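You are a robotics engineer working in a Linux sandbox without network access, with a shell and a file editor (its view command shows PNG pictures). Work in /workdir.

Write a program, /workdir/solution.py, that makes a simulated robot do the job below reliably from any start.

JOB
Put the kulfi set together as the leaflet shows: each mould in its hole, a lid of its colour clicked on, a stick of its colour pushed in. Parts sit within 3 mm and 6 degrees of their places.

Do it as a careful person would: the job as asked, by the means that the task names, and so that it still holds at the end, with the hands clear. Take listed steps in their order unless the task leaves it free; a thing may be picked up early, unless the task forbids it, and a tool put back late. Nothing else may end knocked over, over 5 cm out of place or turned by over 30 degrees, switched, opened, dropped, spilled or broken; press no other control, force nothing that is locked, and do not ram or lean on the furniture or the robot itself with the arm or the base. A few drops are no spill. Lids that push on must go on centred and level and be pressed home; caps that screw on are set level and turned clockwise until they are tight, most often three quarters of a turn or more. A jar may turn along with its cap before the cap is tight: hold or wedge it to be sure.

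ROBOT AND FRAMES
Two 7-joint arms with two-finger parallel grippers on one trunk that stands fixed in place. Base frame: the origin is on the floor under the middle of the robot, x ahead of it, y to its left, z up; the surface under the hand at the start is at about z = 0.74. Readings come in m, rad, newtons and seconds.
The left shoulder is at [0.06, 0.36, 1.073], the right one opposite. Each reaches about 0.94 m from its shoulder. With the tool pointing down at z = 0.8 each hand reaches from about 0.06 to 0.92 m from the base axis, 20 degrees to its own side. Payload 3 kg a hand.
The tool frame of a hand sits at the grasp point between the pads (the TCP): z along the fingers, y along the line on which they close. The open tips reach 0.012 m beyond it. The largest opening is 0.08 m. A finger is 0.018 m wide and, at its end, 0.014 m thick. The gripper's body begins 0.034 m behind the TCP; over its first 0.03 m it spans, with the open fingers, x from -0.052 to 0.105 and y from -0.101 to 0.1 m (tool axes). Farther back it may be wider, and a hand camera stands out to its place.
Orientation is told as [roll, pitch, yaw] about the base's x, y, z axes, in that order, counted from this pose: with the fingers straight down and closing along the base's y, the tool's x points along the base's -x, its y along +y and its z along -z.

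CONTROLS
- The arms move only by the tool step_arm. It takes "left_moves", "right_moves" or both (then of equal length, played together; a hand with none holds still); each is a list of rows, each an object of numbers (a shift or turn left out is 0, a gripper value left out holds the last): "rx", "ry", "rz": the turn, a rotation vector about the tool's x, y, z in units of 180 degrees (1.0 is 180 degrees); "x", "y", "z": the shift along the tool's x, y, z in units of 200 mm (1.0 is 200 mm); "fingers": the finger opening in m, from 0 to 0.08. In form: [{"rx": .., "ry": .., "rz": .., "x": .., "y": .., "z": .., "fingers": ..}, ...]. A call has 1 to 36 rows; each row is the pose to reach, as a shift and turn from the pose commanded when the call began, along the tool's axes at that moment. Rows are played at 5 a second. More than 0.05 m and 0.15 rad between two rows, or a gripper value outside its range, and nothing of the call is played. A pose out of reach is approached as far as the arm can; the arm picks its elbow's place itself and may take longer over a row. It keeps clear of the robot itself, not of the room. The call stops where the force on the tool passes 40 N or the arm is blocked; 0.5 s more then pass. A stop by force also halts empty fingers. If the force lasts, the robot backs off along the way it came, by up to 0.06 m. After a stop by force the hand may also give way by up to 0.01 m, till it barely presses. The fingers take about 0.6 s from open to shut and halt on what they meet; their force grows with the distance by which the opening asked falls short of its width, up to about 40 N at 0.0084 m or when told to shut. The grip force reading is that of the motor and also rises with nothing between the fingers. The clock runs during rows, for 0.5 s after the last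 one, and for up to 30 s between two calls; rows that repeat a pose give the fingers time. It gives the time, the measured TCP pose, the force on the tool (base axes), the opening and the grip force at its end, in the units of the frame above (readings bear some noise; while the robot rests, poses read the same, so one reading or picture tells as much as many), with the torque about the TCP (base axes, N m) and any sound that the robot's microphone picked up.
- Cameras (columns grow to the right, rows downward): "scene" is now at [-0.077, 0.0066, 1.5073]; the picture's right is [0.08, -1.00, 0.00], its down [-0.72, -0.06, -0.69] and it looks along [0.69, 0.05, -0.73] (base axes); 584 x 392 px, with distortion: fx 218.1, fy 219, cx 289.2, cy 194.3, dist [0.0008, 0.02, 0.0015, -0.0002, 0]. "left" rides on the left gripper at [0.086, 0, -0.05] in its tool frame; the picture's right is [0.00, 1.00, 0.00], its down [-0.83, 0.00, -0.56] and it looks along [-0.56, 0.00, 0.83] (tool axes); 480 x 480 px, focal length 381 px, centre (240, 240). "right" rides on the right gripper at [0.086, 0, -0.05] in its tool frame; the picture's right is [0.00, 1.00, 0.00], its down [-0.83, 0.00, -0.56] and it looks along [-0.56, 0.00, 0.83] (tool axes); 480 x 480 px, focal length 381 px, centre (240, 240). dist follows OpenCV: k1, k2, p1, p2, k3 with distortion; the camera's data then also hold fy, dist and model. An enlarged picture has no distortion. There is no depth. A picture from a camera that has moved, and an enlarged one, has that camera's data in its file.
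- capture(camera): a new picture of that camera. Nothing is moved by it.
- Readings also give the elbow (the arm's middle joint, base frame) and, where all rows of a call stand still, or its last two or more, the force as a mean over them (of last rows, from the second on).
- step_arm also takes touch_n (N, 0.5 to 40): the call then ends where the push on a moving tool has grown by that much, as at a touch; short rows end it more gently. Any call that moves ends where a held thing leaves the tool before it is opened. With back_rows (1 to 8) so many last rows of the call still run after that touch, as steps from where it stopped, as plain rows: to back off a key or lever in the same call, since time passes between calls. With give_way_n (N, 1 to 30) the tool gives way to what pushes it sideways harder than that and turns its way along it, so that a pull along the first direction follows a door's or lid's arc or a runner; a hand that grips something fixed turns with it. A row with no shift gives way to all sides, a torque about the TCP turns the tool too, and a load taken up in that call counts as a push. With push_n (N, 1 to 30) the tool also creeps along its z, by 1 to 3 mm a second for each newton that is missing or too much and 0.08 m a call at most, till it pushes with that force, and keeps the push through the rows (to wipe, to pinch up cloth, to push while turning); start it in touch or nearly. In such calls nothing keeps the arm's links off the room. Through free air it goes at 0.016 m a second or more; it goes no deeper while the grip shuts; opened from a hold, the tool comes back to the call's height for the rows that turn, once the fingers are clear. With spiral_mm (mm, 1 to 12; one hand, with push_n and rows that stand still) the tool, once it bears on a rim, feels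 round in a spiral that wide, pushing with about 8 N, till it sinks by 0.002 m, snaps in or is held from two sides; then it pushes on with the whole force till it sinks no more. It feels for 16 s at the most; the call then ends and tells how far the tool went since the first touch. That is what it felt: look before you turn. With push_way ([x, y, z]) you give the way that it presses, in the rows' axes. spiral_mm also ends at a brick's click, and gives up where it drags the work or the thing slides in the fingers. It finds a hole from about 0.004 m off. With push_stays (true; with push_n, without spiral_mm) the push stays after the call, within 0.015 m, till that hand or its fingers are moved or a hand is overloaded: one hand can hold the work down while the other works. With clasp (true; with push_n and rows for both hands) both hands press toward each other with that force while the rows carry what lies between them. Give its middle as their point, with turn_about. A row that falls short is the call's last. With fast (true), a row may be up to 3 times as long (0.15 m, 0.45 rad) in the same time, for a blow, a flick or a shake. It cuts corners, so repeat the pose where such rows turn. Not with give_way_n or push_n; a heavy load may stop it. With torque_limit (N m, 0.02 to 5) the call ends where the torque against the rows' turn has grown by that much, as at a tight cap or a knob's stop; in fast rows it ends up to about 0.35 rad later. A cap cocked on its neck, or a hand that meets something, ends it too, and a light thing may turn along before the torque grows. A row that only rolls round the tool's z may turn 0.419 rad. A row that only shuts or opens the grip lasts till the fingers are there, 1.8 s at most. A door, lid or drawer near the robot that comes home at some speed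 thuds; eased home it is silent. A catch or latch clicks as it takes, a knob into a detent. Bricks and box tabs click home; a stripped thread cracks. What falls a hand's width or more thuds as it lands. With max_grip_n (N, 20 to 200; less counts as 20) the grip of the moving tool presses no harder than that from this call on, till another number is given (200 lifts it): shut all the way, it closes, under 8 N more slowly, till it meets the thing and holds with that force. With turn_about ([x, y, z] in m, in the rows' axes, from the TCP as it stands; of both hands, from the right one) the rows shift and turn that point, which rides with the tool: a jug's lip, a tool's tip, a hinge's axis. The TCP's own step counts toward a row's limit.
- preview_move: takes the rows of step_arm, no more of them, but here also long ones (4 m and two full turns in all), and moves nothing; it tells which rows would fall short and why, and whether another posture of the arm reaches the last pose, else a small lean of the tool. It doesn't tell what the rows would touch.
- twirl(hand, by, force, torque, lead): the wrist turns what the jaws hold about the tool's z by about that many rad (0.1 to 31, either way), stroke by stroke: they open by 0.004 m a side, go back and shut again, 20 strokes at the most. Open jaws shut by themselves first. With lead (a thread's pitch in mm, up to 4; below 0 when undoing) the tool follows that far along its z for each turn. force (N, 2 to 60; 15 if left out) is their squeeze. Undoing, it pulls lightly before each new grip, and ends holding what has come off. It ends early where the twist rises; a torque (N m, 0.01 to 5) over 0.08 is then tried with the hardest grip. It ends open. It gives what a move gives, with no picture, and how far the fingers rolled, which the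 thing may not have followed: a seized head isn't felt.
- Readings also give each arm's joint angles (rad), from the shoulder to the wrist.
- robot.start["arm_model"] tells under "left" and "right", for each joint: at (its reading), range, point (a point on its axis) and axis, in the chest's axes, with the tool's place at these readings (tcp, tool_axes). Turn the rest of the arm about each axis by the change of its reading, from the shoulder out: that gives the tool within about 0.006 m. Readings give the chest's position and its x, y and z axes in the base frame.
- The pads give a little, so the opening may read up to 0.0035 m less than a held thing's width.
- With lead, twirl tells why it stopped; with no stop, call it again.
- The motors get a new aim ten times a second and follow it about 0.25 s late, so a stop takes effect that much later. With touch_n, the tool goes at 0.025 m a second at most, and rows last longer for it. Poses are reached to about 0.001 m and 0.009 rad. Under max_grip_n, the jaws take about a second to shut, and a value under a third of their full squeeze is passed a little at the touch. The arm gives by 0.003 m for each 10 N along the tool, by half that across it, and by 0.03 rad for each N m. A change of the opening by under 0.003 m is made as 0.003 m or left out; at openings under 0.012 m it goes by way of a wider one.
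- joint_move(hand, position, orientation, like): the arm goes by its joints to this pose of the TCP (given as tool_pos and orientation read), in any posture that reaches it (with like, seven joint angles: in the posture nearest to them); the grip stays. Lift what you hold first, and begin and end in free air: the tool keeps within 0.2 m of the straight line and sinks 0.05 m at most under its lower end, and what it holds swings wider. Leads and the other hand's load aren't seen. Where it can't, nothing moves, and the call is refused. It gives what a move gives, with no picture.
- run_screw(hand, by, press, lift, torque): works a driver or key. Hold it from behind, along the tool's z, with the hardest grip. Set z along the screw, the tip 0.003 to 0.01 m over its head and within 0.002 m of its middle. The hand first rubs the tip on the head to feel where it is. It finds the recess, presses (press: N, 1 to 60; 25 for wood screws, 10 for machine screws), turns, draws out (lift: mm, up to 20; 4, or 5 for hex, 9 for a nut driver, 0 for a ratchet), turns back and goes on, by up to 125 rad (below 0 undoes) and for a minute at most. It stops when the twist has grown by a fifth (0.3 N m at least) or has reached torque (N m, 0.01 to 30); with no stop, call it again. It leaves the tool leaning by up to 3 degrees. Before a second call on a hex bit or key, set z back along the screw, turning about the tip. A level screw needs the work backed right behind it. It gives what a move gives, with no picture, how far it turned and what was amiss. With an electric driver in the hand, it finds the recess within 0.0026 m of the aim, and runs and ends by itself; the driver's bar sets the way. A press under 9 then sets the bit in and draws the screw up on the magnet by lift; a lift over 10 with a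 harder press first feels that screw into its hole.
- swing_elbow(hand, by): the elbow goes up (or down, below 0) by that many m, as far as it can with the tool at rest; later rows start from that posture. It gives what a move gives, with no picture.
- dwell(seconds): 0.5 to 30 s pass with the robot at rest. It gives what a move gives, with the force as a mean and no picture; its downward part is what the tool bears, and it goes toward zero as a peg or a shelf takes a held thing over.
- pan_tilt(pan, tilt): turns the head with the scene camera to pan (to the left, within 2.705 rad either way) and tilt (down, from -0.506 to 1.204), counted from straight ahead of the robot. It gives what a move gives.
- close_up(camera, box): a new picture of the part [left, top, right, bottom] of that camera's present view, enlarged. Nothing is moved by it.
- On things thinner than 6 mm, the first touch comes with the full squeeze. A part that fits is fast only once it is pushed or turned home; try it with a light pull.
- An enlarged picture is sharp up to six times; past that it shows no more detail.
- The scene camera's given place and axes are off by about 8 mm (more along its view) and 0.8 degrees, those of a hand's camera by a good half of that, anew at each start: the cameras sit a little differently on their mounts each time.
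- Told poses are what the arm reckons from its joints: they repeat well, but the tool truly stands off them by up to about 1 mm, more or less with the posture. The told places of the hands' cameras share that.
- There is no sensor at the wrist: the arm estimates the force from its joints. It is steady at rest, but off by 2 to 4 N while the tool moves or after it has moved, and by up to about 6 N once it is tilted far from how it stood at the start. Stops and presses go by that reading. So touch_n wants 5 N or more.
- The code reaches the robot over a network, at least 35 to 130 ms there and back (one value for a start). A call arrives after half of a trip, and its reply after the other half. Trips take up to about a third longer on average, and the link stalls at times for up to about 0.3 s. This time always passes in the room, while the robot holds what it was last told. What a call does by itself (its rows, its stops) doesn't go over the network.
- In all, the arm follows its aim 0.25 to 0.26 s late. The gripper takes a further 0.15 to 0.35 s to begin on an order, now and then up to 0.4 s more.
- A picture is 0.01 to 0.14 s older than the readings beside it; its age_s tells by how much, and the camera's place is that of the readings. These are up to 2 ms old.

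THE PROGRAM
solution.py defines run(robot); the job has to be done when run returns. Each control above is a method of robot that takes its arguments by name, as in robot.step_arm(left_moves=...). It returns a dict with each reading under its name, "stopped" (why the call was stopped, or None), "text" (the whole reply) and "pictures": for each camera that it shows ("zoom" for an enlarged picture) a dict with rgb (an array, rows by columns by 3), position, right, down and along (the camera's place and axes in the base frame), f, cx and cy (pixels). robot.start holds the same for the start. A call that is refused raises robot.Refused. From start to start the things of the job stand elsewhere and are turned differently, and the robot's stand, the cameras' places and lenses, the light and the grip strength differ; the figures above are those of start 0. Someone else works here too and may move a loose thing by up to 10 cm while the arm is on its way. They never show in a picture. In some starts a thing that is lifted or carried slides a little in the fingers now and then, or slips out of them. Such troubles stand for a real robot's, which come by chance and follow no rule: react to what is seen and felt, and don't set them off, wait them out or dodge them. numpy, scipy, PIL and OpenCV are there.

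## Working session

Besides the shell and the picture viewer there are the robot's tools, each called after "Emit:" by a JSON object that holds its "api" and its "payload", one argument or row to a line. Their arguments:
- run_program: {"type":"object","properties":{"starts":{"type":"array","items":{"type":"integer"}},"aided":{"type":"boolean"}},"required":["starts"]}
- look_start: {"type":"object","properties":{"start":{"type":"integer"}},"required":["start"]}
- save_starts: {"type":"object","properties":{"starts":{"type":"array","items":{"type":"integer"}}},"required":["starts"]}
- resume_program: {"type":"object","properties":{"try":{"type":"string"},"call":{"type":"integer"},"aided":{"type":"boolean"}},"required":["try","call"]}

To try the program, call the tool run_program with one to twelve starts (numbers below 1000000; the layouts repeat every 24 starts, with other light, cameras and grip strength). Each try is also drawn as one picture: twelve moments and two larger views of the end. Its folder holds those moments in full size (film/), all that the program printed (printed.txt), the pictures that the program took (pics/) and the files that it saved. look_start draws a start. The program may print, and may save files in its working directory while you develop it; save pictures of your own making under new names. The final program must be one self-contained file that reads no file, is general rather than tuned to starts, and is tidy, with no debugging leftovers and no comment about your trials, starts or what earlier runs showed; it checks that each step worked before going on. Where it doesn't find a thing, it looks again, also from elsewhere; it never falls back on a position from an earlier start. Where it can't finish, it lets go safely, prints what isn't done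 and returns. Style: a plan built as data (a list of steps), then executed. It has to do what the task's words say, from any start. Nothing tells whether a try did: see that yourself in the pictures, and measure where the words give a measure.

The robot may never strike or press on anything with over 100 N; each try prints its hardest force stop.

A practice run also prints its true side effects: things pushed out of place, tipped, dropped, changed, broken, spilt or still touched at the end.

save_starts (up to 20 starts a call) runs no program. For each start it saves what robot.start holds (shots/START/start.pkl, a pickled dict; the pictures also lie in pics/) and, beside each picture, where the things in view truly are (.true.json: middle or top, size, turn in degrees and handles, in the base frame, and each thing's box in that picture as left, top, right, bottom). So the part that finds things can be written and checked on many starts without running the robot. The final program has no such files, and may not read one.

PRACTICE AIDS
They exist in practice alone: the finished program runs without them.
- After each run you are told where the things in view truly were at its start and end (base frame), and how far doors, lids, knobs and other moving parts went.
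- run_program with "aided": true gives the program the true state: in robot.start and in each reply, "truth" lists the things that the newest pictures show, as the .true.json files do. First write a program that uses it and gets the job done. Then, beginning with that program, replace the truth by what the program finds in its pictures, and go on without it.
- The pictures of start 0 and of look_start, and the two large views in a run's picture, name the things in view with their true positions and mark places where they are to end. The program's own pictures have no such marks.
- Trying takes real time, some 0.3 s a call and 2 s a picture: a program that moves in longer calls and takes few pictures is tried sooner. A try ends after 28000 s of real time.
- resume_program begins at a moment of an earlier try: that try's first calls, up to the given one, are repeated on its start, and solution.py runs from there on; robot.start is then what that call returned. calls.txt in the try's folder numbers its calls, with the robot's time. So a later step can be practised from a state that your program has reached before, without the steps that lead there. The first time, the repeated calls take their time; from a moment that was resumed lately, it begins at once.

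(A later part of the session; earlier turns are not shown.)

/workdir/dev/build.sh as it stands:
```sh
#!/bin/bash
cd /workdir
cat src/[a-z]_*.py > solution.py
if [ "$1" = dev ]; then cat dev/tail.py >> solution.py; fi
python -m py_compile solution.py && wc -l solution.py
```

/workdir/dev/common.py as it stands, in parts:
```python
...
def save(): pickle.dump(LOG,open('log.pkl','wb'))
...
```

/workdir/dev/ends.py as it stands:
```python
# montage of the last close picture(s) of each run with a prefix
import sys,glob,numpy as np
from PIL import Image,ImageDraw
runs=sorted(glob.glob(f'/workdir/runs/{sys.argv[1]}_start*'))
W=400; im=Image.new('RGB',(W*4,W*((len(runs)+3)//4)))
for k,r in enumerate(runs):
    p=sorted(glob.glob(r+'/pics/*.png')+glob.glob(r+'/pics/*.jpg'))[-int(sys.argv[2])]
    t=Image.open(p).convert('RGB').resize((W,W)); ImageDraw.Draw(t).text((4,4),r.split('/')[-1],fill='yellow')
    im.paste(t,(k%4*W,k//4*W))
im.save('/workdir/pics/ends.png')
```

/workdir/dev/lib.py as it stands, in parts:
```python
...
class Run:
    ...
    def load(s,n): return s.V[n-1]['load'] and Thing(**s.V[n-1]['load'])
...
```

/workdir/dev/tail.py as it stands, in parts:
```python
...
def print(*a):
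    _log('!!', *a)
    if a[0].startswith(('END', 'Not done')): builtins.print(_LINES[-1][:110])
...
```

Emit:
{"api": "run_program", "payload": {
  "starts": [248,249,250,251,252,253,254,255,256,257,258,259]
}}

```text
start 248: the program ran to its end; ended at 862 s after 489 calls; force stops 0; side effects: none; picture: runs/067_start248/film.png
truly, at the start (base frame, m): kulfi stand middle [0.778, 0.086, 0.765], turned 54.0 degrees; red mould middle [0.772, 0.362, 0.78], turned -24.0 degrees; red stick middle [0.501, 0.101, 0.791], turned -91.0 degrees; yellow mould middle [0.516, 0.434, 0.78], turned 86.0 degrees; yellow stick middle [0.502, 0.236, 0.791], turned -91.0 degrees; green mould middle [0.67, 0.511, 0.78], turned 70.0 degrees; green stick middle [0.5, 0.056, 0.791], turned -91.0 degrees; blue mould middle [0.579, 0.069, 0.78], turned -36.0 degrees; blue stick middle [0.501, 0.146, 0.791], turned -91.0 degrees; pink mould middle [0.779, 0.279, 0.78], turned -140.0 degrees; pink stick middle [0.5, 0.011, 0.791], turned -91.0 degrees; purple mould middle [0.635, 0.281, 0.78], turned -83.0 degrees; purple stick middle [0.502, 0.191, 0.791], turned -91.0 degrees; red lid middle [0.639, -0.184, 0.749], turned -93.0 degrees; yellow lid middle [0.849, -0.1, 0.749], turned 51.0 degrees; green lid middle [0.764, -0.244, 0.749], turned -145.0 degrees
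truly, at the end (base frame, m): kulfi stand middle [0.689, 0.057, 0.765], turned 94.0 degrees; red mould middle [0.719, 0.129, 0.788], turned -44.0 degrees; red stick middle [0.719, 0.13, 0.826], turned -71.0 degrees; yellow mould middle [0.724, 0.059, 0.788], turned 58.0 degrees; yellow stick middle [0.724, 0.059, 0.826], turned -100.0 degrees; green mould middle [0.729, -0.011, 0.788], turned 29.0 degrees; green stick middle [0.73, -0.011, 0.826], turned -110.0 degrees; blue mould middle [0.649, 0.124, 0.788], turned -66.0 degrees; blue stick middle [0.65, 0.124, 0.826], turned -92.0 degrees; pink mould middle [0.654, 0.054, 0.788], turned -143.0 degrees; pink stick middle [0.654, 0.054, 0.826], turned -80.0 degrees; purple mould middle [0.659, -0.016, 0.788], turned -84.0 degrees; purple stick middle [0.659, -0.016, 0.826], turned -102.0 degrees; red lid middle [0.719, 0.129, 0.829], turned -46.0 degrees; yellow lid middle [0.724, 0.059, 0.829], turned 93.0 degrees; green lid middle [0.729, -0.011, 0.829], turned -146.0 degrees
fit the red lid: the red lid is not where it was
The kulfi set is put together.

start 249: the program ran to its end; ended at 1184 s after 661 calls; force stops 0; side effects: none; picture: runs/067_start249/film.png
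truly, at the start (base frame, m): kulfi stand middle [0.69, 0.075, 0.765], turned 91.0 degrees; red mould middle [0.689, 0.261, 0.78], turned 158.0 degrees; red stick middle [0.507, 0.067, 0.791], turned -89.0 degrees; yellow mould middle [0.527, 0.28, 0.78], turned -6.0 degrees; yellow stick middle [0.505, 0.202, 0.791], turned -89.0 degrees; green mould middle [0.837, 0.457, 0.78], turned 169.0 degrees; green stick middle [0.508, 0.022, 0.791], turned -89.0 degrees; blue mould middle [0.623, 0.425, 0.78], turned 15.0 degrees; blue stick middle [0.506, 0.112, 0.791], turned -89.0 degrees; pink mould middle [0.787, 0.261, 0.78], turned -52.0 degrees; pink stick middle [0.509, -0.023, 0.791], turned -89.0 degrees; purple mould middle [0.483, 0.49, 0.78], turned 20.0 degrees; purple stick middle [0.506, 0.157, 0.791], turned -89.0 degrees; red lid middle [0.798, -0.292, 0.749], turned 72.0 degrees; yellow lid middle [0.612, -0.131, 0.749], turned 73.0 degrees; green lid middle [0.776, -0.095, 0.749], turned 147.0 degrees
truly, at the end (base frame, m): kulfi stand middle [0.646, 0.046, 0.765], turned 92.0 degrees; red mould middle [0.679, 0.117, 0.788], turned 134.0 degrees; red stick middle [0.679, 0.117, 0.826], turned -79.0 degrees; yellow mould middle [0.68, 0.048, 0.788], turned -24.0 degrees; yellow stick middle [0.681, 0.048, 0.826], turned -41.0 degrees; green mould middle [0.683, -0.023, 0.788], turned 118.0 degrees; green stick middle [0.684, -0.023, 0.826], turned -89.0 degrees; blue mould middle [0.609, 0.115, 0.788], turned 4.0 degrees; blue stick middle [0.61, 0.115, 0.826], turned -90.0 degrees; pink mould middle [0.611, 0.045, 0.788], turned -52.0 degrees; pink stick middle [0.611, 0.044, 0.826], turned -98.0 degrees; purple mould middle [0.613, -0.025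, 0.788], turned -1.0 degrees; purple stick middle [0.613, -0.025, 0.826], turned -101.0 degrees; red lid middle [0.679, 0.117, 0.829], turned 66.0 degrees; yellow lid middle [0.68, 0.048, 0.829], turned 53.0 degrees; green lid middle [0.683, -0.023, 0.829], turned -174.0 degrees
fit the blue lid: the blue lid slipped out of the fingers
fit the blue lid: the blue lid is not where it was
fit the yellow stick: the yellow stick slipped out of the fingers
The kulfi set is put together.

start 250: the program ran to its end; ended at 778 s after 447 calls; force stops 0; side effects: none; picture: runs/067_start250/film.png
truly, at the start (base frame, m): kulfi stand middle [0.726, 0.086, 0.765], turned -11.0 degrees; red mould middle [0.628, 0.444, 0.78], turned 178.0 degrees; red stick middle [0.499, 0.083, 0.791], turned -93.0 degrees; yellow mould middle [0.589, 0.364, 0.78], turned 114.0 degrees; yellow stick middle [0.507, 0.218, 0.791], turned -93.0 degrees; green mould middle [0.773, 0.231, 0.78], turned -126.0 degrees; green stick middle [0.497, 0.038, 0.791], turned -93.0 degrees; blue mould middle [0.68, 0.281, 0.78], turned -150.0 degrees; blue stick middle [0.502, 0.128, 0.791], turned -93.0 degrees; pink mould middle [0.773, 0.34, 0.78], turned -173.0 degrees; pink stick middle [0.494, -0.006, 0.791], turned -93.0 degrees; purple mould middle [0.497, 0.369, 0.78], turned 74.0 degrees; purple stick middle [0.505, 0.173, 0.791], turned -93.0 degrees; red lid middle [0.704, -0.144, 0.749], turned -1.0 degrees; yellow lid middle [0.554, -0.313, 0.749], turned 135.0 degrees; green lid middle [0.618, -0.135, 0.749], turned -128.0 degrees
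truly, at the end (base frame, m): kulfi stand middle [0.667, 0.056, 0.765], turned -51.0 degrees; red mould middle [0.649, 0.132, 0.788], turned 149.0 degrees; red stick middle [0.649, 0.132, 0.826], turned -83.0 degrees; yellow mould middle [0.694, 0.078, 0.788], turned 82.0 degrees; yellow stick middle [0.694, 0.078, 0.826], turned -103.0 degrees; green mould middle [0.739, 0.024, 0.788], turned -141.0 degrees; green stick middle [0.739, 0.024, 0.826], turned -84.0 degrees; blue mould middle [0.595, 0.089, 0.788], turned 171.0 degrees; blue stick middle [0.596, 0.089, 0.826], turned -95.0 degrees; pink mould middle [0.64, 0.034, 0.788], turned 147.0 degrees; pink stick middle [0.641, 0.035, 0.826], turned -93.0 degrees; purple mould middle [0.684, -0.02, 0.788], turned 26.0 degrees; purple stick middle [0.684, -0.02, 0.826], turned -104.0 degrees; red lid middle [0.649, 0.132, 0.829], turned 28.0 degrees; yellow lid middle [0.694, 0.078, 0.829], turned 172.0 degrees; green lid middle [0.739, 0.024, 0.829], turned -133.0 degrees
The kulfi set is put together.

start 251: the program ran to its end; ended at 897 s after 502 calls; force stops 0; side effects: none; picture: runs/067_start251/film.png
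truly, at the start (base frame, m): kulfi stand middle [0.803, -0.051, 0.765], turned 24.0 degrees; red mould middle [0.636, 0.276, 0.78], turned -92.0 degrees; red stick middle [0.605, 0.049, 0.791], turned -87.0 degrees; yellow mould middle [0.72, 0.212, 0.78], turned -124.0 degrees; yellow stick middle [0.598, 0.184, 0.791], turned -87.0 degrees; green mould middle [0.912, 0.355, 0.78], turned 117.0 degrees; green stick middle [0.608, 0.004, 0.791], turned -87.0 degrees; blue mould middle [0.717, 0.314, 0.78], turned -88.0 degrees; blue stick middle [0.603, 0.094, 0.791], turned -87.0 degrees; pink mould middle [0.688, 0.128, 0.78], turned -130.0 degrees; pink stick middle [0.61, -0.041, 0.791], turned -87.0 degrees; purple mould middle [0.807, 0.22, 0.78], turned 32.0 degrees; purple stick middle [0.601, 0.139, 0.791], turned -87.0 degrees; red lid middle [0.606, -0.397, 0.749], turned 50.0 degrees; yellow lid middle [0.692, -0.375, 0.749], turned 50.0 degrees; green lid middle [0.899, 0.103, 0.749], turned 79.0 degrees
truly, at the end (base frame, m): kulfi stand middle [0.728, -0.021, 0.765], turned 93.0 degrees; red mould middle [0.759, 0.052, 0.788], turned -121.0 degrees; red stick middle [0.76, 0.052, 0.826], turned -97.0 degrees; yellow mould middle [0.762, -0.018, 0.788], turned -143.0 degrees; yellow stick middle [0.763, -0.018, 0.826], turned -116.0 degrees; green mould middle [0.767, -0.088, 0.788], turned 66.0 degrees; green stick middle [0.767, -0.088, 0.826], turned -97.0 degrees; blue mould middle [0.689, 0.047, 0.788], turned -89.0 degrees; blue stick middle [0.69, 0.047, 0.826], turned -87.0 degrees; pink mould middle [0.693, -0.023, 0.788], turned -42.0 degrees; pink stick middle [0.693, -0.023, 0.826], turned -87.0 degrees; purple mould middle [0.696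, -0.092, 0.788], turned 62.0 degrees; purple stick middle [0.696, -0.092, 0.826], turned -107.0 degrees; red lid middle [0.759, 0.052, 0.829], turned 63.0 degrees; yellow lid middle [0.762, -0.018, 0.829], turned 65.0 degrees; green lid middle [0.767, -0.088, 0.829], turned 67.0 degrees
draw the stand into reach: the green lid had to be pushed
The kulfi set is put together.

start 252: the program ran to its end; ended at 888 s after 493 calls; force stops 0; side effects: none; picture: runs/067_start252/film.png
truly, at the start (base frame, m): kulfi stand middle [0.784, 0.089, 0.765], turned -78.0 degrees; red mould middle [0.794, 0.295, 0.78], turned 37.0 degrees; red stick middle [0.508, 0.142, 0.791], turned -83.0 degrees; yellow mould middle [0.52, 0.356, 0.78], turned 19.0 degrees; yellow stick middle [0.492, 0.276, 0.791], turned -83.0 degrees; green mould middle [0.684, 0.356, 0.78], turned 111.0 degrees; green stick middle [0.514, 0.097, 0.791], turned -83.0 degrees; blue mould middle [0.656, 0.457, 0.78], turned -139.0 degrees; blue stick middle [0.503, 0.187, 0.791], turned -83.0 degrees; pink mould middle [0.628, 0.238, 0.78], turned 13.0 degrees; pink stick middle [0.52, 0.053, 0.791], turned -83.0 degrees; purple mould middle [0.766, 0.492, 0.78], turned 66.0 degrees; purple stick middle [0.497, 0.231, 0.791], turned -83.0 degrees; red lid middle [0.639, -0.153, 0.749], turned -111.0 degrees; yellow lid middle [0.551, -0.284, 0.749], turned 6.0 degrees; green lid middle [0.548, -0.15, 0.749], turned 151.0 degrees
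truly, at the end (base frame, m): kulfi stand middle [0.695, -0.016, 0.765], turned -108.0 degrees; red mould middle [0.75, 0.038, 0.788], turned 18.0 degrees; red stick middle [0.75, 0.038, 0.826], turned -82.0 degrees; yellow mould middle [0.728, -0.028, 0.788], turned -9.0 degrees; yellow stick middle [0.729, -0.028, 0.826], turned -103.0 degrees; green mould middle [0.706, -0.093, 0.788], turned 109.0 degrees; green stick middle [0.706, -0.094, 0.826], turned -102.0 degrees; blue mould middle [0.683, 0.06, 0.788], turned -171.0 degrees; blue stick middle [0.684, 0.06, 0.826], turned -83.0 degrees; pink mould middle [0.661, -0.006, 0.788], turned 5.0 degrees; pink stick middle [0.662, -0.006, 0.826], turned -83.0 degrees; purple mould middle [0.64, -0.072, 0.788], turned 27.0 degrees; purple stick middle [0.641, -0.072, 0.826], turned -103.0 degrees; red lid middle [0.75, 0.038, 0.829], turned -151.0 degrees; yellow lid middle [0.728, -0.028, 0.829], turned 69.0 degrees; green lid middle [0.706, -0.093, 0.829], turned 105.0 degrees
The kulfi set is put together.

start 253: the program ran to its end; ended at 786 s after 448 calls; force stops 0; side effects: none; picture: runs/067_start253/film.png
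truly, at the start (base frame, m): kulfi stand middle [0.779, 0.213, 0.765], turned 73.0 degrees; red mould middle [0.685, 0.027, 0.78], turned 102.0 degrees; red stick middle [0.525, -0.02, 0.791], turned -96.0 degrees; yellow mould middle [0.633, -0.085, 0.78], turned -124.0 degrees; yellow stick middle [0.539, 0.114, 0.791], turned -96.0 degrees; green mould middle [0.523, 0.468, 0.78], turned 119.0 degrees; green stick middle [0.521, -0.065, 0.791], turned -96.0 degrees; blue mould middle [0.592, 0.394, 0.78], turned -5.0 degrees; blue stick middle [0.53, 0.025, 0.791], turned -96.0 degrees; pink mould middle [0.593, 0.301, 0.78], turned 49.0 degrees; pink stick middle [0.516, -0.11, 0.791], turned -96.0 degrees; purple mould middle [0.749, 0.41, 0.78], turned -74.0 degrees; purple stick middle [0.534, 0.069, 0.791], turned -96.0 degrees; red lid middle [0.677, -0.387, 0.749], turned -154.0 degrees; yellow lid middle [0.895, -0.19, 0.749], turned -133.0 degrees; green lid middle [0.757, -0.206, 0.749], turned -17.0 degrees
truly, at the end (base frame, m): kulfi stand middle [0.66, 0.064, 0.765], turned 92.0 degrees; red mould middle [0.692, 0.135, 0.788], turned 80.0 degrees; red stick middle [0.692, 0.136, 0.826], turned -76.0 degrees; yellow mould middle [0.695, 0.066, 0.788], turned -128.0 degrees; yellow stick middle [0.695, 0.066, 0.826], turned -96.0 degrees; green mould middle [0.697, -0.004, 0.788], turned 79.0 degrees; green stick middle [0.698, -0.004, 0.826], turned -76.0 degrees; blue mould middle [0.623, 0.132, 0.788], turned -16.0 degrees; blue stick middle [0.623, 0.133, 0.826], turned -46.0 degrees; pink mould middle [0.625, 0.062, 0.788], turned 52.0 degrees; pink stick middle [0.626, 0.062, 0.826], turned -76.0 degrees; purple mould middle [0.627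, -0.008, 0.788], turned -85.0 degrees; purple stick middle [0.628, -0.008, 0.826], turned -96.0 degrees; red lid middle [0.692, 0.135, 0.829], turned -145.0 degrees; yellow lid middle [0.695, 0.066, 0.829], turned 174.0 degrees; green lid middle [0.697, -0.004, 0.829], turned -26.0 degrees
The kulfi set is put together.

start 254: the program ran to its end; ended at 723 s after 429 calls; force stops 0; side effects: none; picture: runs/067_start254/film.png
truly, at the start (base frame, m): kulfi stand middle [0.705, 0.05, 0.765], turned -90.0 degrees; red mould middle [0.82, 0.167, 0.78], turned -20.0 degrees; red stick middle [0.526, 0.024, 0.791], turned -92.0 degrees; yellow mould middle [0.787, 0.324, 0.78], turned -120.0 degrees; yellow stick middle [0.532, 0.159, 0.791], turned -92.0 degrees; green mould middle [0.671, 0.203, 0.78], turned -22.0 degrees; green stick middle [0.525, -0.021, 0.791], turned -92.0 degrees; blue mould middle [0.529, 0.414, 0.78], turned 73.0 degrees; blue stick middle [0.528, 0.069, 0.791], turned -92.0 degrees; pink mould middle [0.559, 0.281, 0.78], turned 23.0 degrees; pink stick middle [0.523, -0.066, 0.791], turned -92.0 degrees; purple mould middle [0.636, 0.378, 0.78], turned 140.0 degrees; purple stick middle [0.53, 0.114, 0.791], turned -92.0 degrees; red lid middle [0.529, -0.389, 0.749], turned 129.0 degrees; yellow lid middle [0.483, -0.181, 0.749], turned 93.0 degrees; green lid middle [0.636, -0.295, 0.749], turned -84.0 degrees
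truly, at the end (base frame, m): kulfi stand middle [0.676, 0.02, 0.765], turned -80.0 degrees; red mould middle [0.699, 0.094, 0.788], turned -40.0 degrees; red stick middle [0.699, 0.094, 0.826], turned -82.0 degrees; yellow mould middle [0.71, 0.025, 0.788], turned -142.0 degrees; yellow stick middle [0.71, 0.025, 0.826], turned -94.0 degrees; green mould middle [0.723, -0.043, 0.788], turned -41.0 degrees; green stick middle [0.723, -0.044, 0.826], turned -81.0 degrees; blue mould middle [0.63, 0.082, 0.788], turned 76.0 degrees; blue stick middle [0.63, 0.082, 0.826], turned -82.0 degrees; pink mould middle [0.642, 0.013, 0.788], turned 31.0 degrees; pink stick middle [0.642, 0.012, 0.826], turned -82.0 degrees; purple mould middle [0.655, -0.056, 0.788], turned 61.0 degrees; purple stick middle [0.655, -0.057, 0.826], turned -112.0 degrees; red lid middle [0.699, 0.094, 0.829], turned 149.0 degrees; yellow lid middle [0.71, 0.025, 0.829], turned 80.0 degrees; green lid middle [0.723, -0.043, 0.829], turned -74.0 degrees
The kulfi set is put together.

start 255: the program ran to its end; ended at 857 s after 494 calls; force stops 0; side effects: none; picture: runs/067_start255/film.png
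truly, at the start (base frame, m): kulfi stand middle [0.761, 0.035, 0.765], turned 175.0 degrees; red mould middle [0.664, 0.288, 0.78], turned 179.0 degrees; red stick middle [0.553, 0.121, 0.791], turned -83.0 degrees; yellow mould middle [0.667, 0.488, 0.78], turned -114.0 degrees; yellow stick middle [0.538, 0.255, 0.791], turned -83.0 degrees; green stick middle [0.558, 0.076, 0.791], turned -83.0 degrees; blue mould middle [0.751, 0.574, 0.78], turned -180.0 degrees; blue stick middle [0.548, 0.166, 0.791], turned -83.0 degrees; pink mould middle [0.735, 0.303, 0.78], turned -156.0 degrees; pink stick middle [0.564, 0.032, 0.791], turned -83.0 degrees; purple mould middle [0.862, 0.273, 0.78], turned -49.0 degrees; purple stick middle [0.543, 0.21, 0.791], turned -83.0 degrees; red lid middle [0.803, -0.393, 0.749], turned -128.0 degrees; yellow lid middle [0.628, -0.146, 0.749], turned 98.0 degrees; green lid middle [0.838, -0.252, 0.749], turned 27.0 degrees; blue lid middle [0.717, -0.18, 0.749], turned 25.0 degrees
truly, at the end (base frame, m): kulfi stand middle [0.685, 0.021, 0.765], turned 85.0 degrees; red mould middle [0.726, 0.086, 0.788], turned 148.0 degrees; red stick middle [0.727, 0.086, 0.826], turned -83.0 degrees; yellow mould middle [0.719, 0.017, 0.788], turned -143.0 degrees; yellow stick middle [0.719, 0.017, 0.826], turned -94.0 degrees; green mould middle [0.713, -0.053, 0.788], turned 175.0 degrees; green stick middle [0.713, -0.053, 0.826], turned -93.0 degrees; blue mould middle [0.657, 0.094, 0.788], turned 150.0 degrees; blue stick middle [0.657, 0.093, 0.826], turned -83.0 degrees; pink mould middle [0.65, 0.024, 0.788], turned -165.0 degrees; pink stick middle [0.649, 0.024, 0.826], turned -83.0 degrees; purple mould middle [0.643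, -0.046, 0.788], turned -101.0 degrees; purple stick middle [0.643, -0.047, 0.826], turned -103.0 degrees; red lid middle [0.726, 0.086, 0.829], turned 179.0 degrees; yellow lid middle [0.719, 0.017, 0.829], turned 68.0 degrees; green lid middle [0.713, -0.053, 0.829], turned 36.0 degrees
fit the red lid: the red lid slipped out of the fingers
The kulfi set is put together.

start 256: the program ran to its end; ended at 1149 s after 647 calls; force stops 1, the hardest at 40 N; side effects: none; picture: runs/067_start256/film.png
truly, at the start (base frame, m): kulfi stand middle [0.805, 0.171, 0.765], turned -14.0 degrees; red mould middle [0.518, 0.199, 0.78], turned 55.0 degrees; red stick middle [0.602, 0.075, 0.791], turned -90.0 degrees; yellow mould middle [0.753, 0.448, 0.78], turned 176.0 degrees; yellow stick middle [0.601, 0.21, 0.791], turned -90.0 degrees; green mould middle [0.831, 0.359, 0.78], turned -44.0 degrees; green stick middle [0.602, 0.03, 0.791], turned -90.0 degrees; blue mould middle [0.623, 0.41, 0.78], turned 25.0 degrees; blue stick middle [0.602, 0.12, 0.791], turned -90.0 degrees; pink mould middle [0.938, 0.469, 0.78], turned 137.0 degrees; pink stick middle [0.602, -0.015, 0.791], turned -90.0 degrees; purple mould middle [0.727, 0.625, 0.78], turned -72.0 degrees; purple stick middle [0.601, 0.165, 0.791], turned -90.0 degrees; red lid middle [0.872, -0.263, 0.749], turned 156.0 degrees; yellow lid middle [0.639, -0.215, 0.749], turned 164.0 degrees; green lid middle [0.743, -0.02, 0.749], turned 50.0 degrees
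truly, at the end (base frame, m): kulfi stand middle [0.731, 0.006, 0.765], turned -94.0 degrees; red mould middle [0.77, 0.073, 0.788], turned 26.0 degrees; red stick middle [0.77, 0.073, 0.826], turned -90.0 degrees; yellow mould middle [0.766, 0.004, 0.788], turned 175.0 degrees; yellow stick middle [0.767, 0.004, 0.826], turned -89.0 degrees; green mould middle [0.761, -0.066, 0.788], turned -67.0 degrees; green stick middle [0.761, -0.066, 0.826], turned -49.0 degrees; blue mould middle [0.701, 0.078, 0.788], turned 16.0 degrees; blue stick middle [0.702, 0.078, 0.826], turned -91.0 degrees; pink mould middle [0.696, 0.008, 0.788], turned 115.0 degrees; pink stick middle [0.697, 0.007, 0.826], turned -79.0 degrees; purple mould middle [0.691, -0.062, 0.788], turned -101.0 degrees; purple stick middle [0.691, -0.062, 0.826], turned -100.0 degrees; red lid middle [0.77, 0.073, 0.829], turned -155.0 degrees; yellow lid middle [0.766, 0.004, 0.829], turned 145.0 degrees; green lid middle [0.761, -0.066, 0.829], turned 25.0 degrees
draw the stand into reach: the blue lid slipped out of the fingers
fit the red lid: the red lid does not show in the fingers
fit the red lid: the red lid had to be left in the open
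fit the blue lid: the blue lid slipped out of the fingers
The kulfi set is put together.

start 257: the program ran to its end; ended at 817 s after 451 calls; force stops 0; side effects: none; picture: runs/067_start257/film.png
truly, at the start (base frame, m): kulfi stand middle [0.773, 0.044, 0.765], turned -117.0 degrees; red mould middle [0.717, 0.45, 0.78], turned -32.0 degrees; red stick middle [0.488, -0.055, 0.791], turned -88.0 degrees; yellow mould middle [0.563, 0.299, 0.78], turned -24.0 degrees; yellow stick middle [0.483, 0.08, 0.791], turned -88.0 degrees; green mould middle [0.585, 0.092, 0.78], turned -16.0 degrees; green stick middle [0.49, -0.1, 0.791], turned -88.0 degrees; blue mould middle [0.644, 0.262, 0.78], turned -120.0 degrees; blue stick middle [0.487, -0.01, 0.791], turned -88.0 degrees; pink mould middle [0.815, 0.356, 0.78], turned 159.0 degrees; pink stick middle [0.491, -0.145, 0.791], turned -88.0 degrees; purple mould middle [0.686, 0.347, 0.78], turned 81.0 degrees; purple stick middle [0.485, 0.035, 0.791], turned -88.0 degrees; red lid middle [0.522, -0.348, 0.749], turned -169.0 degrees; yellow lid middle [0.831, -0.395, 0.749], turned -81.0 degrees; green lid middle [0.579, -0.045, 0.749], turned -108.0 degrees
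truly, at the end (base frame, m): kulfi stand middle [0.699, 0.0, 0.765], turned -97.0 degrees; red stick middle [0.743, 0.065, 0.826], turned -68.0 degrees; yellow mould middle [0.733, -0.005, 0.788], turned -46.0 degrees; yellow stick middle [0.734, -0.006, 0.826], turned -78.0 degrees; green mould middle [0.724, -0.073, 0.788], turned -15.0 degrees; green stick middle [0.725, -0.073, 0.826], turned -98.0 degrees; blue mould middle [0.672, 0.074, 0.788], turned -132.0 degrees; blue stick middle [0.672, 0.075, 0.826], turned -88.0 degrees; pink mould middle [0.664, 0.005, 0.788], turned 151.0 degrees; pink stick middle [0.664, 0.005, 0.826], turned -78.0 degrees; purple mould middle [0.655, -0.065, 0.788], turned 73.0 degrees; purple stick middle [0.656, -0.066, 0.826], turned -88.0 degrees; red lid middle [0.742, 0.065, 0.829], turned 175.0 degrees; yellow lid middle [0.733, -0.005, 0.829], turned -82.0 degrees; green lid middle [0.724, -0.073, 0.829], turned 24.0 degrees; blue lid middle [0.672, 0.074, 0.829], turned 86.0 degrees
The kulfi set is put together.

start 258: the program ran to its end; ended at 787 s after 461 calls; force stops 0; side effects: none; picture: runs/067_start258/film.png
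truly, at the start (base frame, m): kulfi stand middle [0.721, 0.14, 0.765], turned -95.0 degrees; red mould middle [0.591, 0.409, 0.78], turned 84.0 degrees; red stick middle [0.539, 0.07, 0.791], turned -89.0 degrees; yellow mould middle [0.791, 0.31, 0.78], turned -120.0 degrees; yellow stick middle [0.536, 0.205, 0.791], turned -89.0 degrees; green mould middle [0.709, 0.369, 0.78], turned -24.0 degrees; green stick middle [0.54, 0.025, 0.791], turned -89.0 degrees; blue mould middle [0.785, 0.458, 0.78], turned 29.0 degrees; blue stick middle [0.538, 0.115, 0.791], turned -89.0 degrees; pink mould middle [0.658, 0.499, 0.78], turned -173.0 degrees; pink stick middle [0.541, -0.02, 0.791], turned -89.0 degrees; purple mould middle [0.564, 0.287, 0.78], turned -136.0 degrees; purple stick middle [0.537, 0.16, 0.791], turned -89.0 degrees; red lid middle [0.636, -0.113, 0.749], turned 14.0 degrees; yellow lid middle [0.554, -0.119, 0.749], turned 89.0 degrees; green lid middle [0.777, -0.059, 0.749], turned -24.0 degrees
truly, at the end (base frame, m): kulfi stand middle [0.663, 0.065, 0.765], turned -84.0 degrees; red mould middle [0.691, 0.138, 0.788], turned 66.0 degrees; red stick middle [0.691, 0.139, 0.826], turned -69.0 degrees; yellow mould middle [0.698, 0.068, 0.788], turned -141.0 degrees; yellow stick middle [0.699, 0.067, 0.826], turned -98.0 degrees; green mould middle [0.705, -0.002, 0.788], turned -57.0 degrees; green stick middle [0.705, -0.002, 0.826], turned -79.0 degrees; blue mould middle [0.621, 0.13, 0.788], turned 18.0 degrees; blue stick middle [0.621, 0.13, 0.826], turned -91.0 degrees; pink mould middle [0.629, 0.061, 0.788], turned 178.0 degrees; pink stick middle [0.629, 0.062, 0.826], turned -59.0 degrees; purple mould middle [0.635, -0.009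, 0.788], turned -127.0 degrees; purple stick middle [0.636, -0.009, 0.826], turned -98.0 degrees; red lid middle [0.691, 0.138, 0.829], turned 6.0 degrees; yellow lid middle [0.698, 0.068, 0.829], turned 78.0 degrees; green lid middle [0.705, -0.002, 0.829], turned -79.0 degrees
The kulfi set is put together.

start 259: the program ran to its end; ended at 789 s after 459 calls; force stops 0; side effects: none; picture: runs/067_start259/film.png
truly, at the start (base frame, m): kulfi stand middle [0.727, 0.094, 0.765], turned -115.0 degrees; red mould middle [0.49, 0.263, 0.78], turned -127.0 degrees; red stick middle [0.515, 0.03, 0.791], turned -94.0 degrees; yellow mould middle [0.645, 0.314, 0.78], turned -116.0 degrees; yellow stick middle [0.525, 0.164, 0.791], turned -94.0 degrees; green mould middle [0.575, 0.389, 0.78], turned 124.0 degrees; green stick middle [0.512, -0.015, 0.791], turned -94.0 degrees; blue mould middle [0.722, 0.402, 0.78], turned -58.0 degrees; blue stick middle [0.518, 0.074, 0.791], turned -94.0 degrees; pink mould middle [0.568, 0.305, 0.78], turned 30.0 degrees; pink stick middle [0.508, -0.06, 0.791], turned -94.0 degrees; purple mould middle [0.794, 0.356, 0.78], turned 67.0 degrees; purple stick middle [0.522, 0.119, 0.791], turned -94.0 degrees; red lid middle [0.629, -0.238, 0.749], turned -69.0 degrees; yellow lid middle [0.849, -0.415, 0.749], turned 116.0 degrees; green lid middle [0.711, -0.386, 0.749], turned 36.0 degrees
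truly, at the end (base frame, m): kulfi stand middle [0.645, 0.056, 0.765], turned -94.0 degrees; red mould middle [0.685, 0.124, 0.788], turned -120.0 degrees; red stick middle [0.685, 0.123, 0.826], turned -63.0 degrees; yellow mould middle [0.68, 0.054, 0.788], turned -125.0 degrees; yellow stick middle [0.68, 0.054, 0.826], turned -105.0 degrees; green mould middle [0.676, -0.017, 0.788], turned 104.0 degrees; green stick middle [0.676, -0.017, 0.826], turned -104.0 degrees; blue mould middle [0.614, 0.128, 0.788], turned -67.0 degrees; blue stick middle [0.614, 0.127, 0.826], turned -95.0 degrees; pink mould middle [0.61, 0.058, 0.788], turned 32.0 degrees; pink stick middle [0.61, 0.059, 0.826], turned -93.0 degrees; purple mould middle [0.605, -0.012, 0.788], turned 64.0 degrees; purple stick middle [0.605, -0.012, 0.826], turned -105.0 degrees; red lid middle [0.685, 0.124, 0.829], turned -85.0 degrees; yellow lid middle [0.68, 0.054, 0.829], turned 148.0 degrees; green lid middle [0.676, -0.017, 0.829], turned 44.0 degrees
draw the stand into reach: the white stand is not where it was
The kulfi set is put together.
```

```bash
cd /workdir; cmp solution.py dev/solution_v14.py && echo same; python dev/ends.py 067 3; cat runs/067_start256/printed.txt; ls runs/067_start256 runs/067_start256/film; awk '{print $4}' runs/067_start256/calls.txt | sort | uniq -c; grep -v "step_arm$\|capture$" runs/067_start256/calls.txt | head
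```

```text
same
draw the stand into reach: the blue lid slipped out of the fingers
fit the red lid: the red lid does not show in the fingers
fit the red lid: the red lid had to be left in the open
fit the blue lid: the blue lid slipped out of the fingers
The kulfi set is put together.
runs/067_start256:
calls.txt
film
film.png
pics
printed.txt
solution.py

runs/067_start256/film:
00_0s.png
01_38s.png
02_74s.png
03_126s.png
04_192s.png
05_287s.png
06_356s.png
07_499s.png
08_693s.png
09_859s.png
10_1011s.png
11_1149s.png
    250 capture
      4 joint_move
    393 step_arm
54 97.9 s joint_move
472 848.6 s joint_move
537 977.4 s joint_move
647 1148.5 s joint_move
```

View /workdir/pics/ends.png

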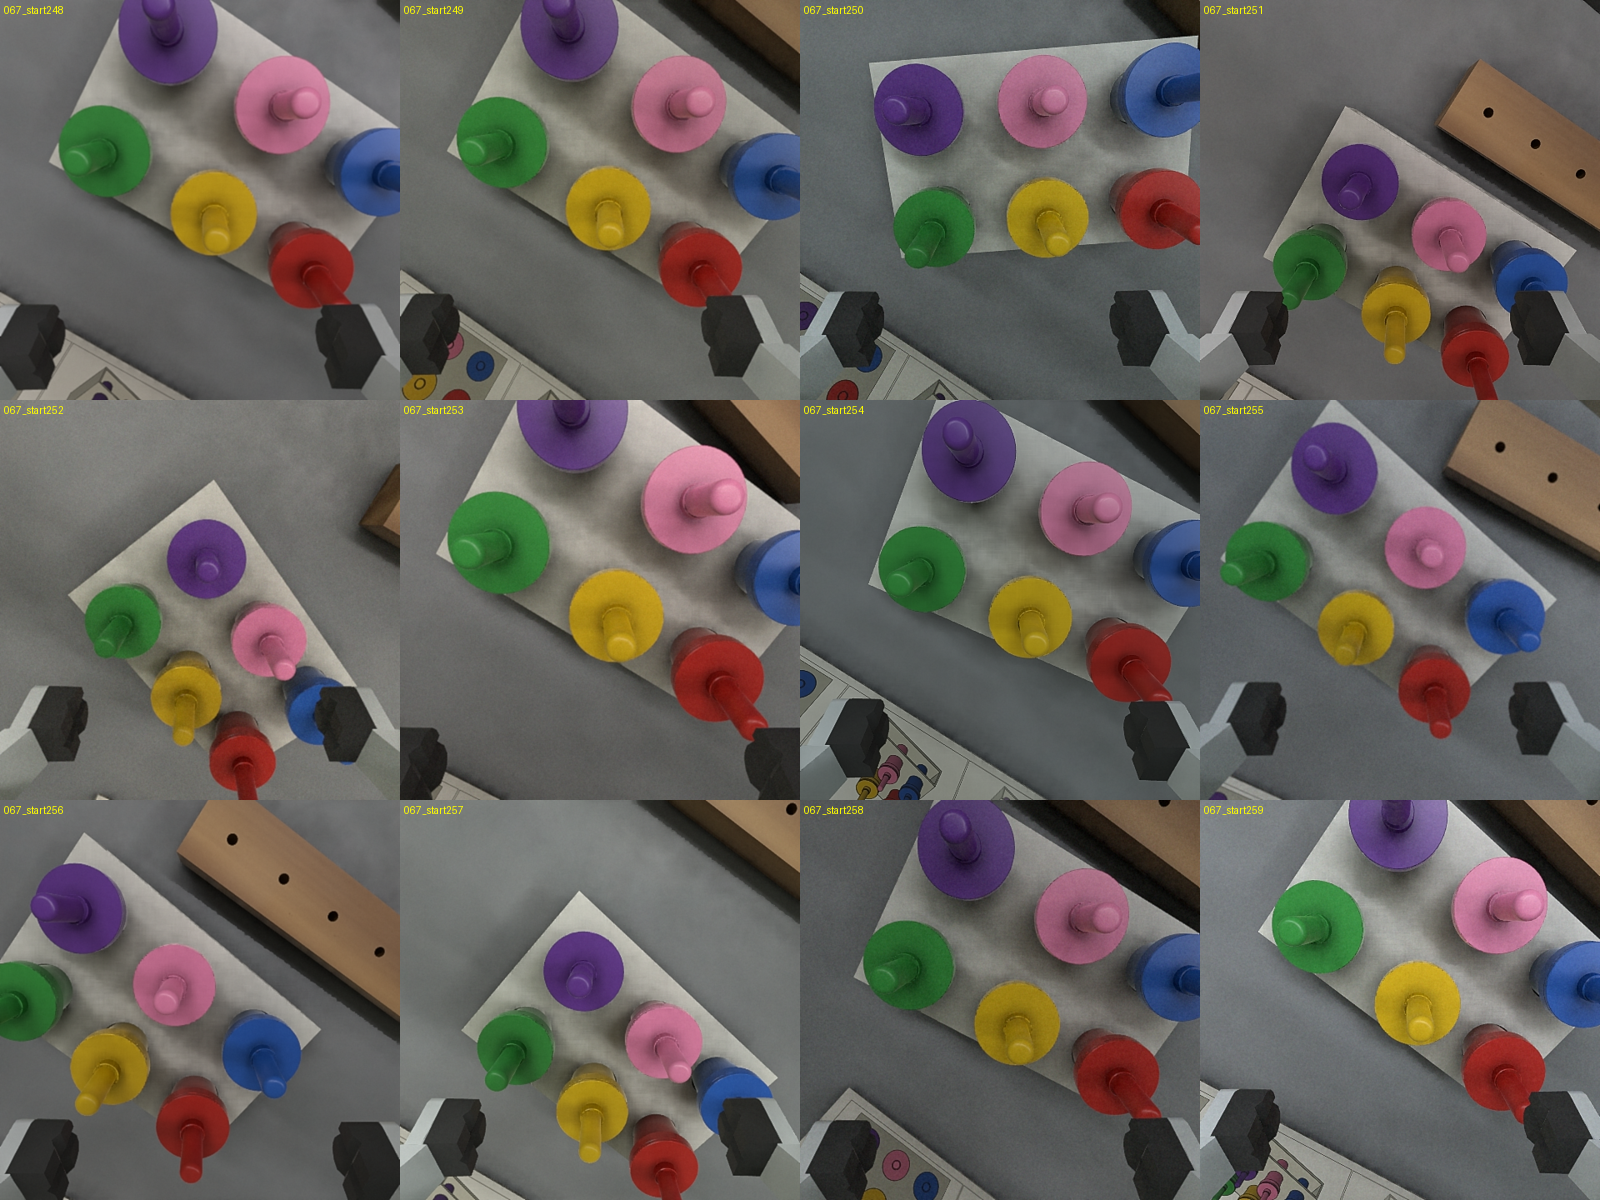

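```bash
cd /workdir; dev/build.sh dev; python - <<'E'
import glob,json
ps=sorted(glob.glob('runs/067_start256/pics/*.json'))
print(' '.join('%s:%s'%(p.split('/')[-1][:5], ','.join('%d'%round(100*x) for x in json.load(open(p))['position'])) for p in ps[88:175]))
E
```

```text
2167 solution.py
253_l:98,48,90 256_l:98,48,102 258_l:66,1,102 261_l:74,0,96 267_l:74,0,96 269_l:56,46,95 271_l:56,47,90 273_l:55,47,86 276_l:56,47,98 279_l:64,14,98 282_l:64,14,92 287_l:64,14,92 290_r:52,-37,92 293_r:52,-37,84 295_r:52,-37,80 298_r:52,-37,92 300_r:69,-12,96 303_r:69,-12,90 308_r:69,-12,92 311_r:59,-30,91 314_r:59,-29,83 316_r:59,-30,80 319_r:59,-30,91 321_r:69,-6,95 324_r:69,-6,89 330_r:70,-6,91 332_r:73,-26,89 335_r:77,-26,80 337_r:77,-26,77 340_r:77,-26,89 342_r:51,-42,105 349_r:42,2,121 351_r:58,-4,121 353_r:58,-13,121 355_r:58,-32,121 357_r:46,-48,121 359_r:40,-24,121 362_l:42,2,121 364_l:58,8,121 367_l:58,17,121 369_l:58,36,121 371_l:46,52,121 373_l:40,28,121 375_l:69,10,94 377_l:65,9,99 379_l:59,-3,92 381_l:66,0,102 383_l:66,-2,93 385_l:55,0,100 389_r:77,-12,95 391_r:70,-22,101 393_r:64,-29,92 395_r:71,-32,103 397_r:80,-37,93 399_r:64,-26,100 403_r:89,-27,95 406_r:94,-28,86 408_r:94,-28,83 411_r:94,-28,95 413_r:79,10,99 416_r:82,11,93 421_r:82,11,95 424_r:59,-22,92 426_r:59,-22,84 428_r:59,-22,80 431_r:59,-22,92 433_r:62,-12,96 436_r:62,-12,90 439_r:62,-12,96 442_r:62,-12,90 445_r:62,-12,95 449_r:62,-12,90 452_r:62,-12,95 455_r:62,-12,90 460_r:62,-12,92 462_r:80,-26,91 465_r:80,-25,83 467_r:80,-25,80 470_r:80,-25,91 472_r:62,-5,95 476_r:62,-5,89 481_r:63,-5,91 483_r:79,-39,92 485_r:79,-39,84 487_r:79,-39,80 490_r:79,-39,92 493_r:46,2,121
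```

Emit:
{"api": "run_program", "payload": {
  "starts": [256],
  "aided": true
}}

```text
start 256: the program ran to its end; ended at 802 s after 473 calls; force stops 0; side effects: none; picture: runs/068_start256/film.png
truly, at the start (base frame, m): kulfi stand middle [0.805, 0.171, 0.765], turned -14.0 degrees; red mould middle [0.518, 0.199, 0.78], turned 55.0 degrees; red stick middle [0.602, 0.075, 0.791], turned -90.0 degrees; yellow mould middle [0.753, 0.448, 0.78], turned 176.0 degrees; yellow stick middle [0.601, 0.21, 0.791], turned -90.0 degrees; green mould middle [0.831, 0.359, 0.78], turned -44.0 degrees; green stick middle [0.602, 0.03, 0.791], turned -90.0 degrees; blue mould middle [0.623, 0.41, 0.78], turned 25.0 degrees; blue stick middle [0.602, 0.12, 0.791], turned -90.0 degrees; pink mould middle [0.938, 0.469, 0.78], turned 137.0 degrees; pink stick middle [0.602, -0.015, 0.791], turned -90.0 degrees; purple mould middle [0.727, 0.625, 0.78], turned -72.0 degrees; purple stick middle [0.601, 0.165, 0.791], turned -90.0 degrees; red lid middle [0.872, -0.263, 0.749], turned 156.0 degrees; yellow lid middle [0.639, -0.215, 0.749], turned 164.0 degrees; green lid middle [0.743, -0.02, 0.749], turned 50.0 degrees
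truly, at the end (base frame, m): kulfi stand middle [0.73, 0.006, 0.765], turned -94.0 degrees; red mould middle [0.77, 0.073, 0.788], turned 35.0 degrees; red stick middle [0.77, 0.073, 0.826], turned -92.0 degrees; yellow mould middle [0.765, 0.004, 0.788], turned 177.0 degrees; yellow stick middle [0.766, 0.004, 0.826], turned -89.0 degrees; green mould middle [0.761, -0.066, 0.788], turned -65.0 degrees; green stick middle [0.761, -0.066, 0.826], turned -99.0 degrees; blue mould middle [0.699, 0.078, 0.788], turned 7.0 degrees; blue stick middle [0.699, 0.079, 0.826], turned -90.0 degrees; pink mould middle [0.696, 0.008, 0.788], turned 120.0 degrees; pink stick middle [0.696, 0.007, 0.826], turned -81.0 degrees; purple mould middle [0.69, -0.061, 0.788], turned -101.0 degrees; purple stick middle [0.691, -0.061, 0.826], turned -100.0 degrees; red lid middle [0.77, 0.073, 0.829], turned -174.0 degrees; yellow lid middle [0.765, 0.004, 0.829], turned 144.0 degrees; green lid middle [0.761, -0.066, 0.829], turned 35.0 degrees
[802s p173] !! END cpu 116 home 18
```

```bash
cd /workdir; cp dev/solution_v14.py solution.py; python - <<'E'
from PIL import Image, ImageDraw
import glob
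ns=['324','330','332','335','337','340','342','406','408','411','416','421']
W=330; im=Image.new('RGB',(W*4,W*3))
for k,n in enumerate(ns):
    p=[q for q in glob.glob(f'runs/067_start256/pics/{n}_*') if not q.endswith('json')][0]
    t=Image.open(p).convert('RGB').resize((W,W)); ImageDraw.Draw(t).text((4,4),n,fill='yellow'); im.paste(t,(k%4*W,k//4*W))
im.save('pics/f256.png')
E
sed -n 316,350p runs/067_start256/calls.txt | awk '{printf "%s:%s:%s ", $1,$2,substr($4,1,4)}'
```

```text
316:575.0:step 317:575.0:capt 318:578.3:step 319:582.9:step 320:582.9:capt 321:585.4:step 322:585.4:capt 323:587.5:step 324:587.5:capt 325:590.0:step 326:590.0:capt 327:592.5:step 328:592.5:capt 329:595.1:step 330:595.2:capt 331:601.2:step 332:601.2:capt 333:603.9:step 334:604.0:capt 335:606.6:step 336:606.7:capt 337:609.6:step 338:609.6:capt 339:611.9:step 340:612.0:capt 341:614.8:step 342:614.9:capt 343:624.3:step 344:628.9:step 345:628.9:capt 346:631.6:step 347:631.7:capt 348:634.4:step 349:634.4:capt 350:637.3:step 
```

View /workdir/pics/f256.png

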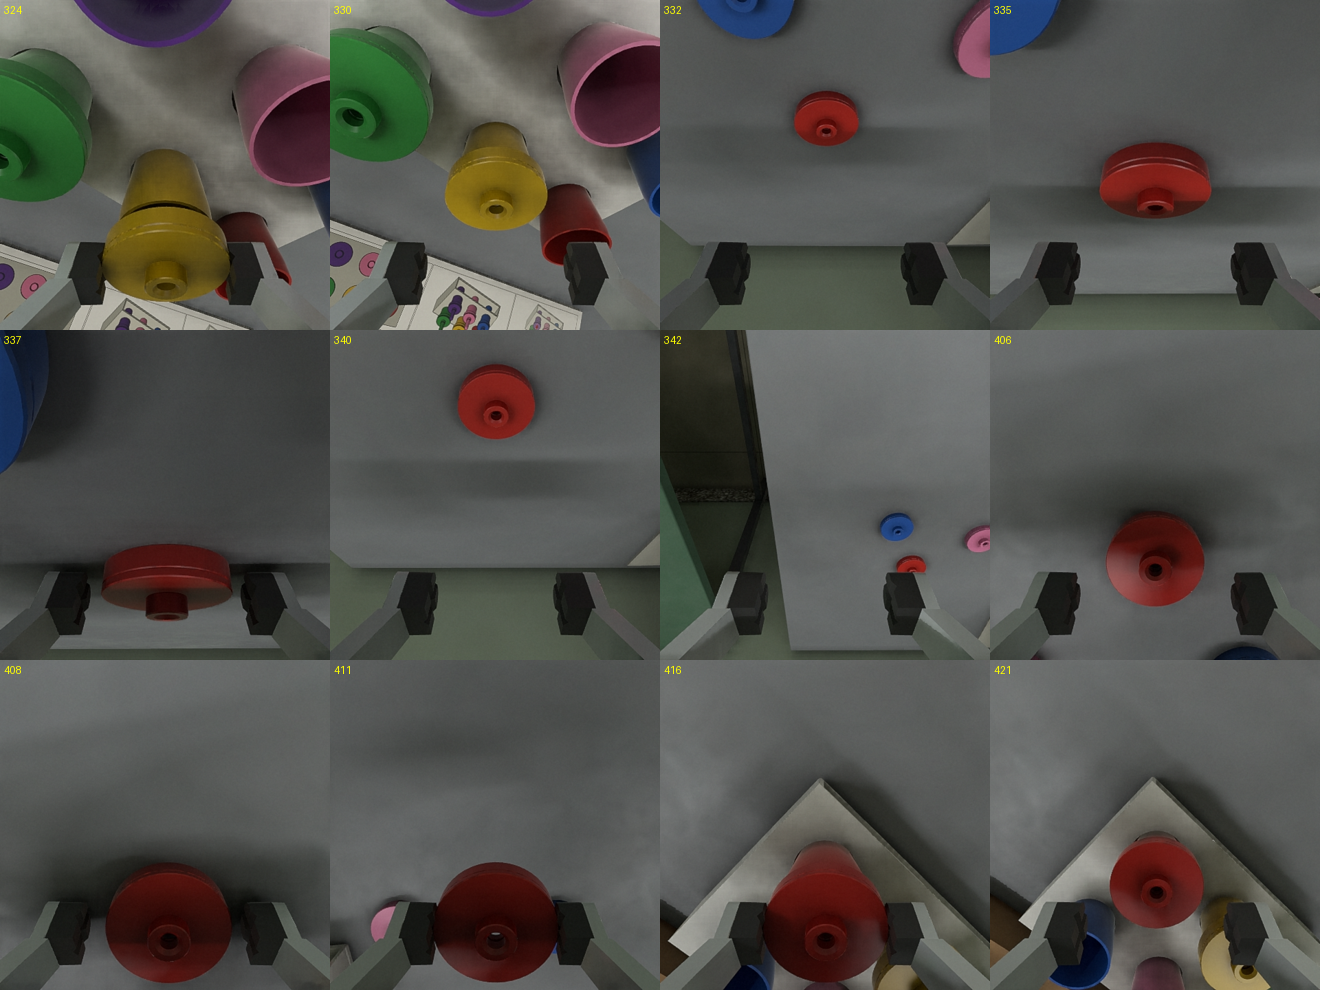

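```bash
cd /workdir; python - <<'E'
import glob,json
ps=[p for p in sorted(glob.glob('runs/067_start256/pics/*.json')) if not p.split('/')[-1].startswith('000')]
k=[i for i,p in enumerate(ps) if '/337_' in p][0]
L=open('runs/067_start256/calls.txt').read().split('\n')
caps=[i for i,l in enumerate(L) if 'capture' in l]
print(len(ps),len(caps)); print('\n'.join(L[caps[k]-2:caps[k]+5]))
d=json.load(open(ps[k])); print({x:d[x] for x in ('position','along')})
E
grep -n "PICK red lid" -A6 runs/068_start256/log.txt | cut -c1-170; cat runs/0[4-6]*/log.txt | grep "PICK.* lid" | awk '{t=$NF; if(t<0)t=-t; print int(t/10)*10}' | sort -n | uniq -c
```

```text
250 250
294 536.4 s capture
295 538.3 s step_arm
296 538.3 s capture
297 539.5 s step_arm
298 541.1 s step_arm
299 541.1 s capture
300 546.0 s step_arm
{'position': [0.7736, -0.2646, 0.7728], 'along': [0.8125, 0.002, -0.5829]}
126:[463s p95] PICK red lid right cost 0.25 w 50 at [ 872. -264.  740.] lean 0 yaw 20 tilt 20
127-[467s p96]    sight red lid sup 0.89 shift [-0.1 -0.2 -0.4] err[-0.1 -1.2 -0.4]
128-[472s p97]    sight red lid sup 0.95 shift [-0.2  0.1  0.5] err[-0.3 -1.   0.1]
129-[474s p98]    sight red lid sup 0.95 shift [ 0.  -0.3  0.3] err[-0.3 -1.4  0.4]
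130-[477s p99]    load sup 0.94 moved 0.1 foot [ 6. -0. 15.] axis [-20.   -0.2] err[-1.3 -1.2  0.2]
131-[477s p99]  INSERT cost 0.26 [767.9  74.2 820. ] yaw 50 tilt 20
132-[482s p100]    load sup 0.94 moved 0.3 foot [ 5.7  0.  15.2] axis [-19.9  -0.2] err[-0.1 -0.9  0.2]
    150 0
     30 10
      8 20
     22 30
      1 40
```

```bash
cd /workdir; cp dev/solution_v14.py solution.py; cat >> solution.py <<'E'

def run(robot):
    s = robot.start
    print({k: s[k] for k in s if k.startswith('right_') and 'joint' not in k})
    r = robot.dwell(seconds=0.5); print(r['right_tool_pos'], r['right_contact_force'], r['right_finger_gap'])
    r = robot.step_arm(right_moves=[{"fingers": 0.0}], max_grip_n=200); print(r['text'][:700])
E
```

```text
(no output)
```

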